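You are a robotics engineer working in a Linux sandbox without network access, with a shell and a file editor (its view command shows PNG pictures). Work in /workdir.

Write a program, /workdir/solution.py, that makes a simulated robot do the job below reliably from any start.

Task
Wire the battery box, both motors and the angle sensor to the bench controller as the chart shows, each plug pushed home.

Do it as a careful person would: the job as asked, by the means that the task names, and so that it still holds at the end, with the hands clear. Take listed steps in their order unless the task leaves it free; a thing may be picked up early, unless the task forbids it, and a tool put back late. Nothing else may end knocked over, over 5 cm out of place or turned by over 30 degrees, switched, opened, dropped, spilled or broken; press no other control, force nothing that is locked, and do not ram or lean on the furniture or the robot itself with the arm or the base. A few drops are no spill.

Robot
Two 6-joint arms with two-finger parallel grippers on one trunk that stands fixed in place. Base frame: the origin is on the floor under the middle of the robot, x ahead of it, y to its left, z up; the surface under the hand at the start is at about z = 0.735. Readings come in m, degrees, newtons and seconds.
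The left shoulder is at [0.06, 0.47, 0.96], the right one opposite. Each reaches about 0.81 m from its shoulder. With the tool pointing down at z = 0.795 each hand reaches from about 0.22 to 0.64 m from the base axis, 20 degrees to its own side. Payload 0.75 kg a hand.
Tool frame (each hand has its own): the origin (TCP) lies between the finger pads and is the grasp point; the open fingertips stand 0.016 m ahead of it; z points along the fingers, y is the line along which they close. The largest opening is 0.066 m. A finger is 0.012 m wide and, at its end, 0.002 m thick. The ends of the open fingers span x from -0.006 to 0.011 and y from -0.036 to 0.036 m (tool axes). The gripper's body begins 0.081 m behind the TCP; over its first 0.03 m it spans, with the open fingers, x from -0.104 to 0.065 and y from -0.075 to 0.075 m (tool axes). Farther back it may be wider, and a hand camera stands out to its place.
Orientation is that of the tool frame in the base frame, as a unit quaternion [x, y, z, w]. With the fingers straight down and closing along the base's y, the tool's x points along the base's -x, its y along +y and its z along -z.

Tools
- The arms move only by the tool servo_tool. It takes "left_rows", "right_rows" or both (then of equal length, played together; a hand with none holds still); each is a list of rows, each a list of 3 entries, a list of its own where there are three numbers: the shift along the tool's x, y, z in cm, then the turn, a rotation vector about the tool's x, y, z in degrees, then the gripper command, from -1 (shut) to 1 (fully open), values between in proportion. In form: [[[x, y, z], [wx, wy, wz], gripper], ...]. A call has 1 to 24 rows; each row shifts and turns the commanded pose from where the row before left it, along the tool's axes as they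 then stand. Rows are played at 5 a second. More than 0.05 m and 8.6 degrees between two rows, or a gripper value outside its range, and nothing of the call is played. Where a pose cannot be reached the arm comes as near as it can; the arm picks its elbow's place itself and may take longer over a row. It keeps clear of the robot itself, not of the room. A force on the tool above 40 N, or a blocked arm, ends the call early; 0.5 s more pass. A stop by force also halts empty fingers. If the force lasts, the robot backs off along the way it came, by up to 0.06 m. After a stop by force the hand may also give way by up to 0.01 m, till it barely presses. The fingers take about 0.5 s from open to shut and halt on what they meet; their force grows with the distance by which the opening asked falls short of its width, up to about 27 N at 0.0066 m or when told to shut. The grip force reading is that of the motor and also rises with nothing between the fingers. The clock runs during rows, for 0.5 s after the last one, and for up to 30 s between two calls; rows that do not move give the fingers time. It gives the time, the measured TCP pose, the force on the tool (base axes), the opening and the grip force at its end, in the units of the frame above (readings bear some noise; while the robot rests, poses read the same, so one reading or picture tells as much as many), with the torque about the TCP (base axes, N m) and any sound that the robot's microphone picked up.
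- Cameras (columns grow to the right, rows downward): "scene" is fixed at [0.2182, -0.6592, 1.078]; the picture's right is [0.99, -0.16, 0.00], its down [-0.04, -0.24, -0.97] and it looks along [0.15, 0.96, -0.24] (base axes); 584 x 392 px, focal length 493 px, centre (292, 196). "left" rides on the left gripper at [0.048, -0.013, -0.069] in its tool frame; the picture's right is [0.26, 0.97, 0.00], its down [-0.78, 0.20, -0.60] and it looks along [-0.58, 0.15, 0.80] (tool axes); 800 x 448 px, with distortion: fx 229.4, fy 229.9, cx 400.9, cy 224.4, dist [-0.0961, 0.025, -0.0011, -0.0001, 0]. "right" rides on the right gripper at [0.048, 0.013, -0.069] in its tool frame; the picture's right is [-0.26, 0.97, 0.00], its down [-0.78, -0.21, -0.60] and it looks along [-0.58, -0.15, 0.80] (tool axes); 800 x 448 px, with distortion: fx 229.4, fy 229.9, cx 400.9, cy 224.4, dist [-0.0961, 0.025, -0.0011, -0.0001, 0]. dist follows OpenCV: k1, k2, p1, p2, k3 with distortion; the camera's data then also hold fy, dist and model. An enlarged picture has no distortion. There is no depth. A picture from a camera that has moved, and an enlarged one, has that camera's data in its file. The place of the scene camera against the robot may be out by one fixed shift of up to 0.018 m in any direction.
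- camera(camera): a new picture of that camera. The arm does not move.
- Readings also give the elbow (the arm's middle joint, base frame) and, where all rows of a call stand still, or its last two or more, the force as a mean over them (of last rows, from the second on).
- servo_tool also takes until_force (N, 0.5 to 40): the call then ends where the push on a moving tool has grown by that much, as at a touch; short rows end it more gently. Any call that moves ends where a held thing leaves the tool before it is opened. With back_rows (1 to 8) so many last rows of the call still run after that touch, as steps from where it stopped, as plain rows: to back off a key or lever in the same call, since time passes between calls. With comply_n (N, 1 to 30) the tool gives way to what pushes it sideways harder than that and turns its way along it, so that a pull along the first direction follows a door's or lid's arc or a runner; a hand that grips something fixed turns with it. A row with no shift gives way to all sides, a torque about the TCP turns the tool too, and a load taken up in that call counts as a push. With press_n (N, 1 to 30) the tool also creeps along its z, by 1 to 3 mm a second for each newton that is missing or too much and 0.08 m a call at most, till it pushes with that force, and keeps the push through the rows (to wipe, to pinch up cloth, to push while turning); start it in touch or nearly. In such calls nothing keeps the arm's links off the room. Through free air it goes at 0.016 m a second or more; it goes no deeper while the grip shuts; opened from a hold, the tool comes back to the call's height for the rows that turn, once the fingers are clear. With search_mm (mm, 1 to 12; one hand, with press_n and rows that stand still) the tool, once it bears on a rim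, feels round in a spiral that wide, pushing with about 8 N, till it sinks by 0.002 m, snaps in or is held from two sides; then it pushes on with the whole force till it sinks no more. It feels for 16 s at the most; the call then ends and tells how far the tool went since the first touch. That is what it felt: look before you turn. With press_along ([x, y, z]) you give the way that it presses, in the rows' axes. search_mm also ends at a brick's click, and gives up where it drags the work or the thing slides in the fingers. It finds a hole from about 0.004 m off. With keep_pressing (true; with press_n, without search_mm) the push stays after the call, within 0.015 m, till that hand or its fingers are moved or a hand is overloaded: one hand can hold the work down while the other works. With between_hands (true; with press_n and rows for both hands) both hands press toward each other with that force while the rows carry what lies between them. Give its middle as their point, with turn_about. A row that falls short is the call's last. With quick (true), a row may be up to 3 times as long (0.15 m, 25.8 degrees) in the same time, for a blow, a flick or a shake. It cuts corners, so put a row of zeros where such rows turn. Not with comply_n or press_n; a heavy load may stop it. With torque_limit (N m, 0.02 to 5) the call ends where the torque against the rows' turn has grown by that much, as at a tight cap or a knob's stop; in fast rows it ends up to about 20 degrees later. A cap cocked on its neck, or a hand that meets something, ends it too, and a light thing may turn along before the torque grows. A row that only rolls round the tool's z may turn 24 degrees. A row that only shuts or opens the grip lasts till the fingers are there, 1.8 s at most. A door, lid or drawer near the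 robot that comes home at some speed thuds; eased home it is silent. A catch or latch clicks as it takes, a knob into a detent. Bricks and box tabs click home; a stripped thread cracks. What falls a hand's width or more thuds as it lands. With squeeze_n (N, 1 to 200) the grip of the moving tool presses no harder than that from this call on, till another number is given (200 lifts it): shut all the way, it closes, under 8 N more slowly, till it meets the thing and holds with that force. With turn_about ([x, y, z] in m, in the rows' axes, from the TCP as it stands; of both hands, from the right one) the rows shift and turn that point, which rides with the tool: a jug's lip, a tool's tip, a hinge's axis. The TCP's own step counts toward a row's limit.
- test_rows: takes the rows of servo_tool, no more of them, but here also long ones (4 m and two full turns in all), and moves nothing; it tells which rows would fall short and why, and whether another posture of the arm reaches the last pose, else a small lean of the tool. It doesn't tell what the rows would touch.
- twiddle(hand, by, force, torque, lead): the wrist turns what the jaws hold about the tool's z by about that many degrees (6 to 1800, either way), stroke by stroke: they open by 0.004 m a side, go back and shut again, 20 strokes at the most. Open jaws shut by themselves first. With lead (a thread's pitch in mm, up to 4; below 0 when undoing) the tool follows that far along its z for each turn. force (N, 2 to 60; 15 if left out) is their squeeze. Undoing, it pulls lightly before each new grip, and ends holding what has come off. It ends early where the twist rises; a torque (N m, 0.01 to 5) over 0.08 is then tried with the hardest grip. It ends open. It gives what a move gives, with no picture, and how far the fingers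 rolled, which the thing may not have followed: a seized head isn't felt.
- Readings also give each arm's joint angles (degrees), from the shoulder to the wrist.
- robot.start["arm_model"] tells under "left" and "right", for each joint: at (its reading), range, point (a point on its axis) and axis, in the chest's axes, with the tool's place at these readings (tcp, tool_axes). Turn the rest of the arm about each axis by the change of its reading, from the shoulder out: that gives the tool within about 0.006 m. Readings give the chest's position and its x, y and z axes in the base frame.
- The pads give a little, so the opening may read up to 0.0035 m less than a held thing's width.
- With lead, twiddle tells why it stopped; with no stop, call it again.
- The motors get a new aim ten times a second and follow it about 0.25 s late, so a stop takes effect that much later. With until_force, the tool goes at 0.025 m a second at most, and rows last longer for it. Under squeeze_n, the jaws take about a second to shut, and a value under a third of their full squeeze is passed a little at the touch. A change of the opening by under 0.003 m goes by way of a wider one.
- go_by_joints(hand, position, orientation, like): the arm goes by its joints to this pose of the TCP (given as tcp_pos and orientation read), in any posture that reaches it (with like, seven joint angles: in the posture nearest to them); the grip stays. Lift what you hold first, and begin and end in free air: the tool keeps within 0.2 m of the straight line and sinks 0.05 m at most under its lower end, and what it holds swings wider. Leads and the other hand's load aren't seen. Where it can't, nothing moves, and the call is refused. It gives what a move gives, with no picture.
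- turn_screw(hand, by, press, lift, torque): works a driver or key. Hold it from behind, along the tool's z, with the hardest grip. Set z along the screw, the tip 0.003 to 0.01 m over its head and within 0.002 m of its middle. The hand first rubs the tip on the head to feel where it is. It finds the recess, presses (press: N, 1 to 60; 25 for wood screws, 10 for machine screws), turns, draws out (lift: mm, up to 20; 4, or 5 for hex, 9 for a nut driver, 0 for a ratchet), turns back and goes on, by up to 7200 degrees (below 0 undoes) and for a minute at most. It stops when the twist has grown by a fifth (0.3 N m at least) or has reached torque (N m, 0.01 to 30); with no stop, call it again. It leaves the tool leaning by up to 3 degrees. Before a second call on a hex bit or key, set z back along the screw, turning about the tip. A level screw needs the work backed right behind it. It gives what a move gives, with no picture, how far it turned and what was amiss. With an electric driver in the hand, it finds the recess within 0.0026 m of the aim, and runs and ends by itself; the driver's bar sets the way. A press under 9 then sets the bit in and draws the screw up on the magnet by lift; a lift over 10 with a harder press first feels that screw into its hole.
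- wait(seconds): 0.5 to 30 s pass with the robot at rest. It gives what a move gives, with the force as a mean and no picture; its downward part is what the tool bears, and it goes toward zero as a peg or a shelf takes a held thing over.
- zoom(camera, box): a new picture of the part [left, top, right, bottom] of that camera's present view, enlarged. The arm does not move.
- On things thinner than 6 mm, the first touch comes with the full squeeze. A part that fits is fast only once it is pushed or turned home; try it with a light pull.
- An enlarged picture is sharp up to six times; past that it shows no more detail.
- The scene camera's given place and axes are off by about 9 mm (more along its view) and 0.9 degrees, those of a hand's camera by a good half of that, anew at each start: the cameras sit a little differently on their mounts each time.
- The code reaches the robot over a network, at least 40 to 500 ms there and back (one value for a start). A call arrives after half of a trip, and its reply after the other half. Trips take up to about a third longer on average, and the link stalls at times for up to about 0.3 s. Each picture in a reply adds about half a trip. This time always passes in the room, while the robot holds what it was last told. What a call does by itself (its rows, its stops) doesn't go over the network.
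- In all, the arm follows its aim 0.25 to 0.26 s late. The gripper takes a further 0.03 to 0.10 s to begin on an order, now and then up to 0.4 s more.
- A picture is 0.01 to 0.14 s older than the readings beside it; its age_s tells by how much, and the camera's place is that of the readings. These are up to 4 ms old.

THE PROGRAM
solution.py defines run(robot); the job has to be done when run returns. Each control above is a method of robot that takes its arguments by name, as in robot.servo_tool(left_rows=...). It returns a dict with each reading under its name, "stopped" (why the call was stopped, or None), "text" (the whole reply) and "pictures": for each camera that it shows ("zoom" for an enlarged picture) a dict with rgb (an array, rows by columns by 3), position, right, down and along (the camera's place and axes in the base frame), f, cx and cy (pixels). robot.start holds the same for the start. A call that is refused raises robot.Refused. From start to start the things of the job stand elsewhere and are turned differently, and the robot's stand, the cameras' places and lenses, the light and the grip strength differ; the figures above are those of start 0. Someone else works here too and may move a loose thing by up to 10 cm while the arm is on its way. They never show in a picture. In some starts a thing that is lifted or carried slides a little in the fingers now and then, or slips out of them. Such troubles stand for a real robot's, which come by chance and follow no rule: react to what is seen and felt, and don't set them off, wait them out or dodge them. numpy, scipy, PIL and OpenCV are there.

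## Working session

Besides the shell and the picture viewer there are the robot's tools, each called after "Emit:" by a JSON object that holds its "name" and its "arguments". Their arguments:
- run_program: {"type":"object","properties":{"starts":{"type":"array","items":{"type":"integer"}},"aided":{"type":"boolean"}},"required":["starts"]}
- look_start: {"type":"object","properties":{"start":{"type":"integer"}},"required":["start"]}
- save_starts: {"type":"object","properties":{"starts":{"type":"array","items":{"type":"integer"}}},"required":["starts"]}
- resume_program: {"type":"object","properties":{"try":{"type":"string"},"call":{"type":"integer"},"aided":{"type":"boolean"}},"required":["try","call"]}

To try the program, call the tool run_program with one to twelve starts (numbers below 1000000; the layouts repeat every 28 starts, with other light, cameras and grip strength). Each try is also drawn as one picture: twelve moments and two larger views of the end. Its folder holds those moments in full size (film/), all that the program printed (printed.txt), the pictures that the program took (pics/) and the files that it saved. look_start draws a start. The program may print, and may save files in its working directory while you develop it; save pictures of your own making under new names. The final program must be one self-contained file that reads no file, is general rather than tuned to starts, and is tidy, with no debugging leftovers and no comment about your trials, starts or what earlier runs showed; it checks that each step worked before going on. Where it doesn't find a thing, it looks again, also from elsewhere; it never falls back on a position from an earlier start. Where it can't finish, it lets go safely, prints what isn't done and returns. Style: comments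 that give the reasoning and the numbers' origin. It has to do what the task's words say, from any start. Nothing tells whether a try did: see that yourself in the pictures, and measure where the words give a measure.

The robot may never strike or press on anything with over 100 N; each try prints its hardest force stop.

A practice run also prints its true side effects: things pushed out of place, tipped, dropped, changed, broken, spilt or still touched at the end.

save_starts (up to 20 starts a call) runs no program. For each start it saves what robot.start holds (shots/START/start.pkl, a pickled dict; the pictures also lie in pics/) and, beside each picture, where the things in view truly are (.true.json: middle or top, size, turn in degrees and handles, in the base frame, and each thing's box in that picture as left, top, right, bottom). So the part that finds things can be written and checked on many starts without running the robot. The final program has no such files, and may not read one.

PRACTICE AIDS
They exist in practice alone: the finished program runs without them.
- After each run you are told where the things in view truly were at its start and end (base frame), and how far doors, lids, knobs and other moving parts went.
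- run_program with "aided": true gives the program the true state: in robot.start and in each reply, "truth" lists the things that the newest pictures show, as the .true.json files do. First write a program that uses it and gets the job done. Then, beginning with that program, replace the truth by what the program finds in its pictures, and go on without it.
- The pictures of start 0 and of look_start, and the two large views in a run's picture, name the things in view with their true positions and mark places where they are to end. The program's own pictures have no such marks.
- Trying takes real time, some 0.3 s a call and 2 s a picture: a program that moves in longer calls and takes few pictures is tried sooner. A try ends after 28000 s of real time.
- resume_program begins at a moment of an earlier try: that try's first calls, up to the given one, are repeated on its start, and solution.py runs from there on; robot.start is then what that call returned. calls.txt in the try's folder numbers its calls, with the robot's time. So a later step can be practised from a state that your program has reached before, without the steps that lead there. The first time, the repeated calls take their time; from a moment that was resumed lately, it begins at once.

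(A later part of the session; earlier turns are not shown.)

View /workdir/view/a236.png

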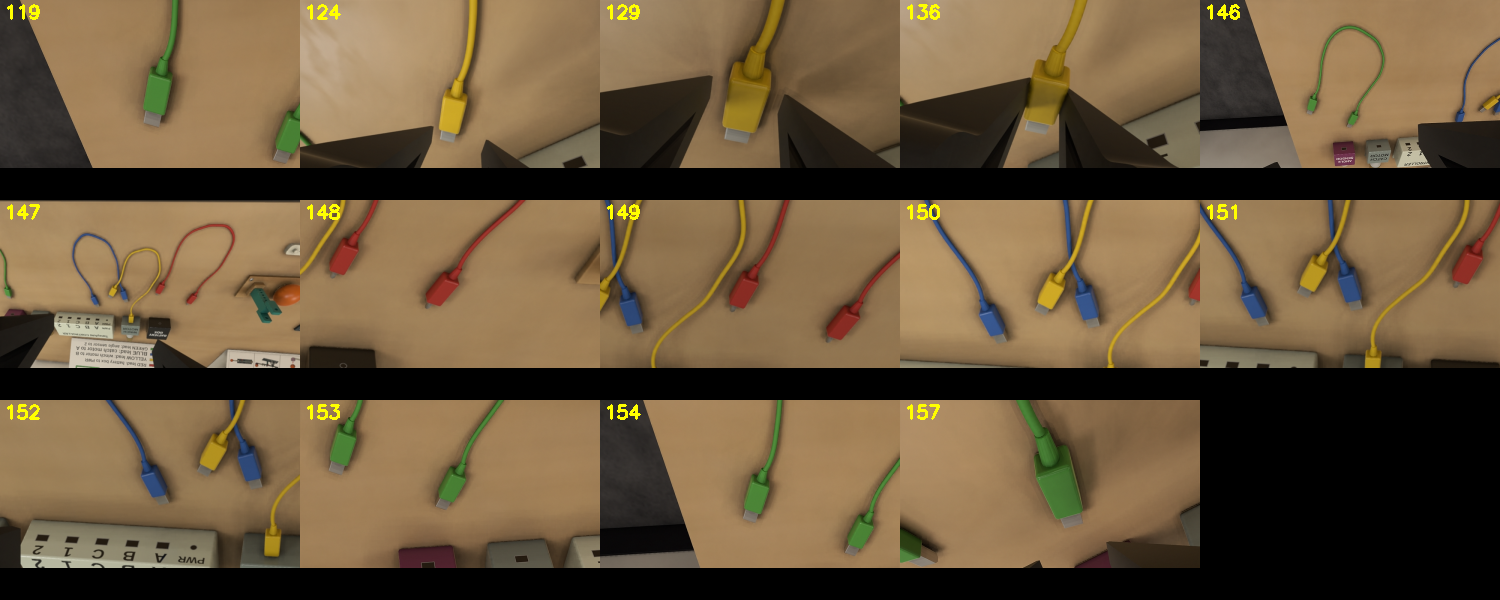

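View /workdir/view/a245.png

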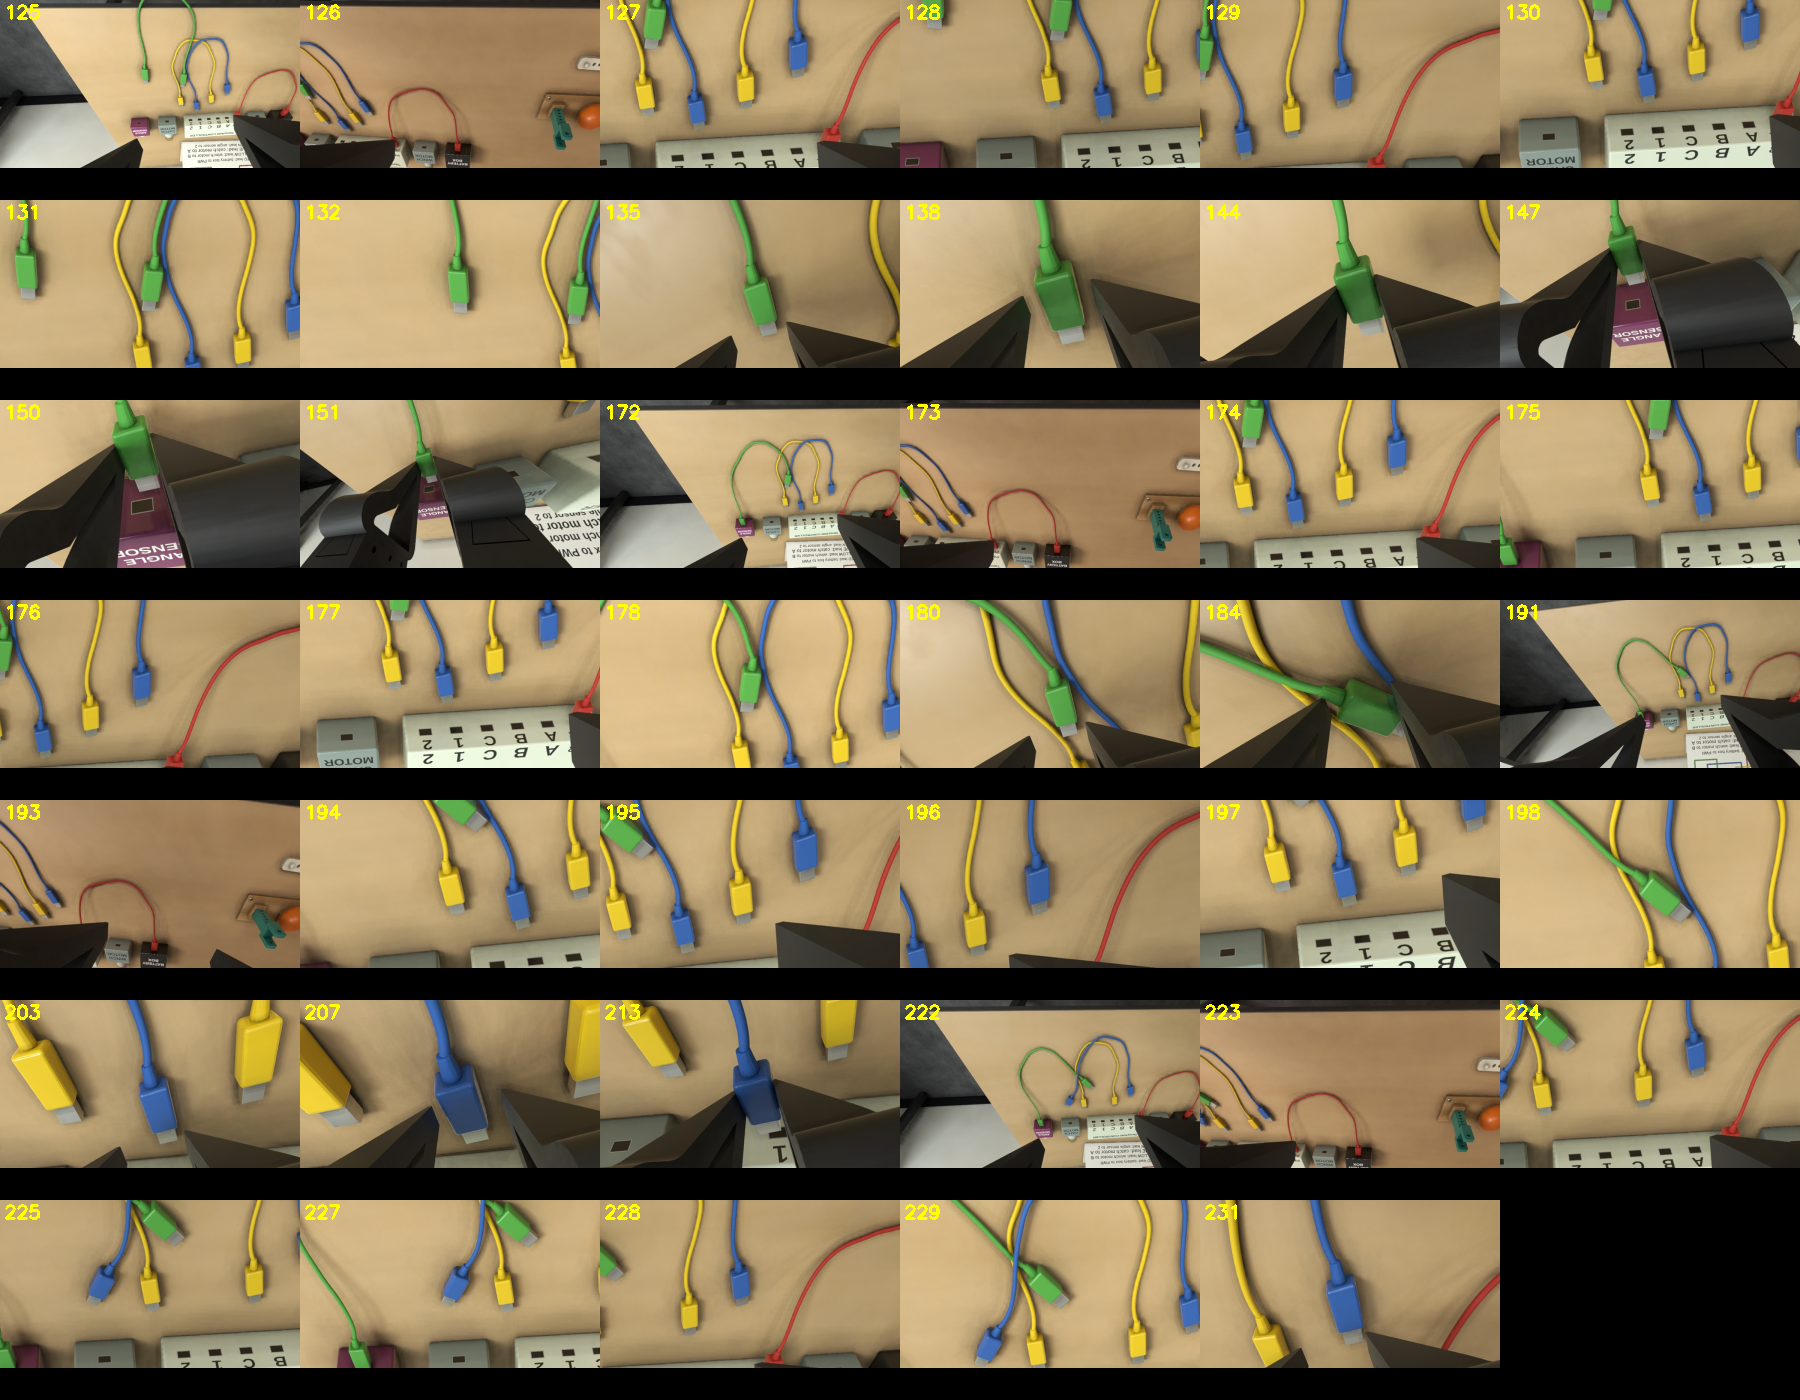

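```bash
cd /workdir && n=0; for d in runs/043_* runs/044_* runs/045_*; do cmp -s solution.py $d/solution.py && n=$((n+1)); done; echo "identical in $n tries"; grep -l "All eight plugs are home" runs/04[345]_*/printed.txt | wc -l; grep -H "Trying again" runs/04[345]_*/printed.txt | cut -c1-170
```

```text
identical in 28 tries
28
runs/044_start234/printed.txt:Trying again: the red plug does not lie where it was seen.
runs/044_start234/printed.txt:Trying again: the red plug does not lie where it was seen.
runs/044_start236/printed.txt:Trying again: the left arm was stopped: stopped in row 1 (left hand): the held thing left the tool; the commanded pose is now the measured o
runs/044_start237/printed.txt:Trying again: the blue plug has slid too far in the fingers.
runs/045_start244/printed.txt:Trying again: the yellow plug has slid too far in the fingers.
runs/045_start245/printed.txt:Trying again: the green plug is not seen between the fingers.
```

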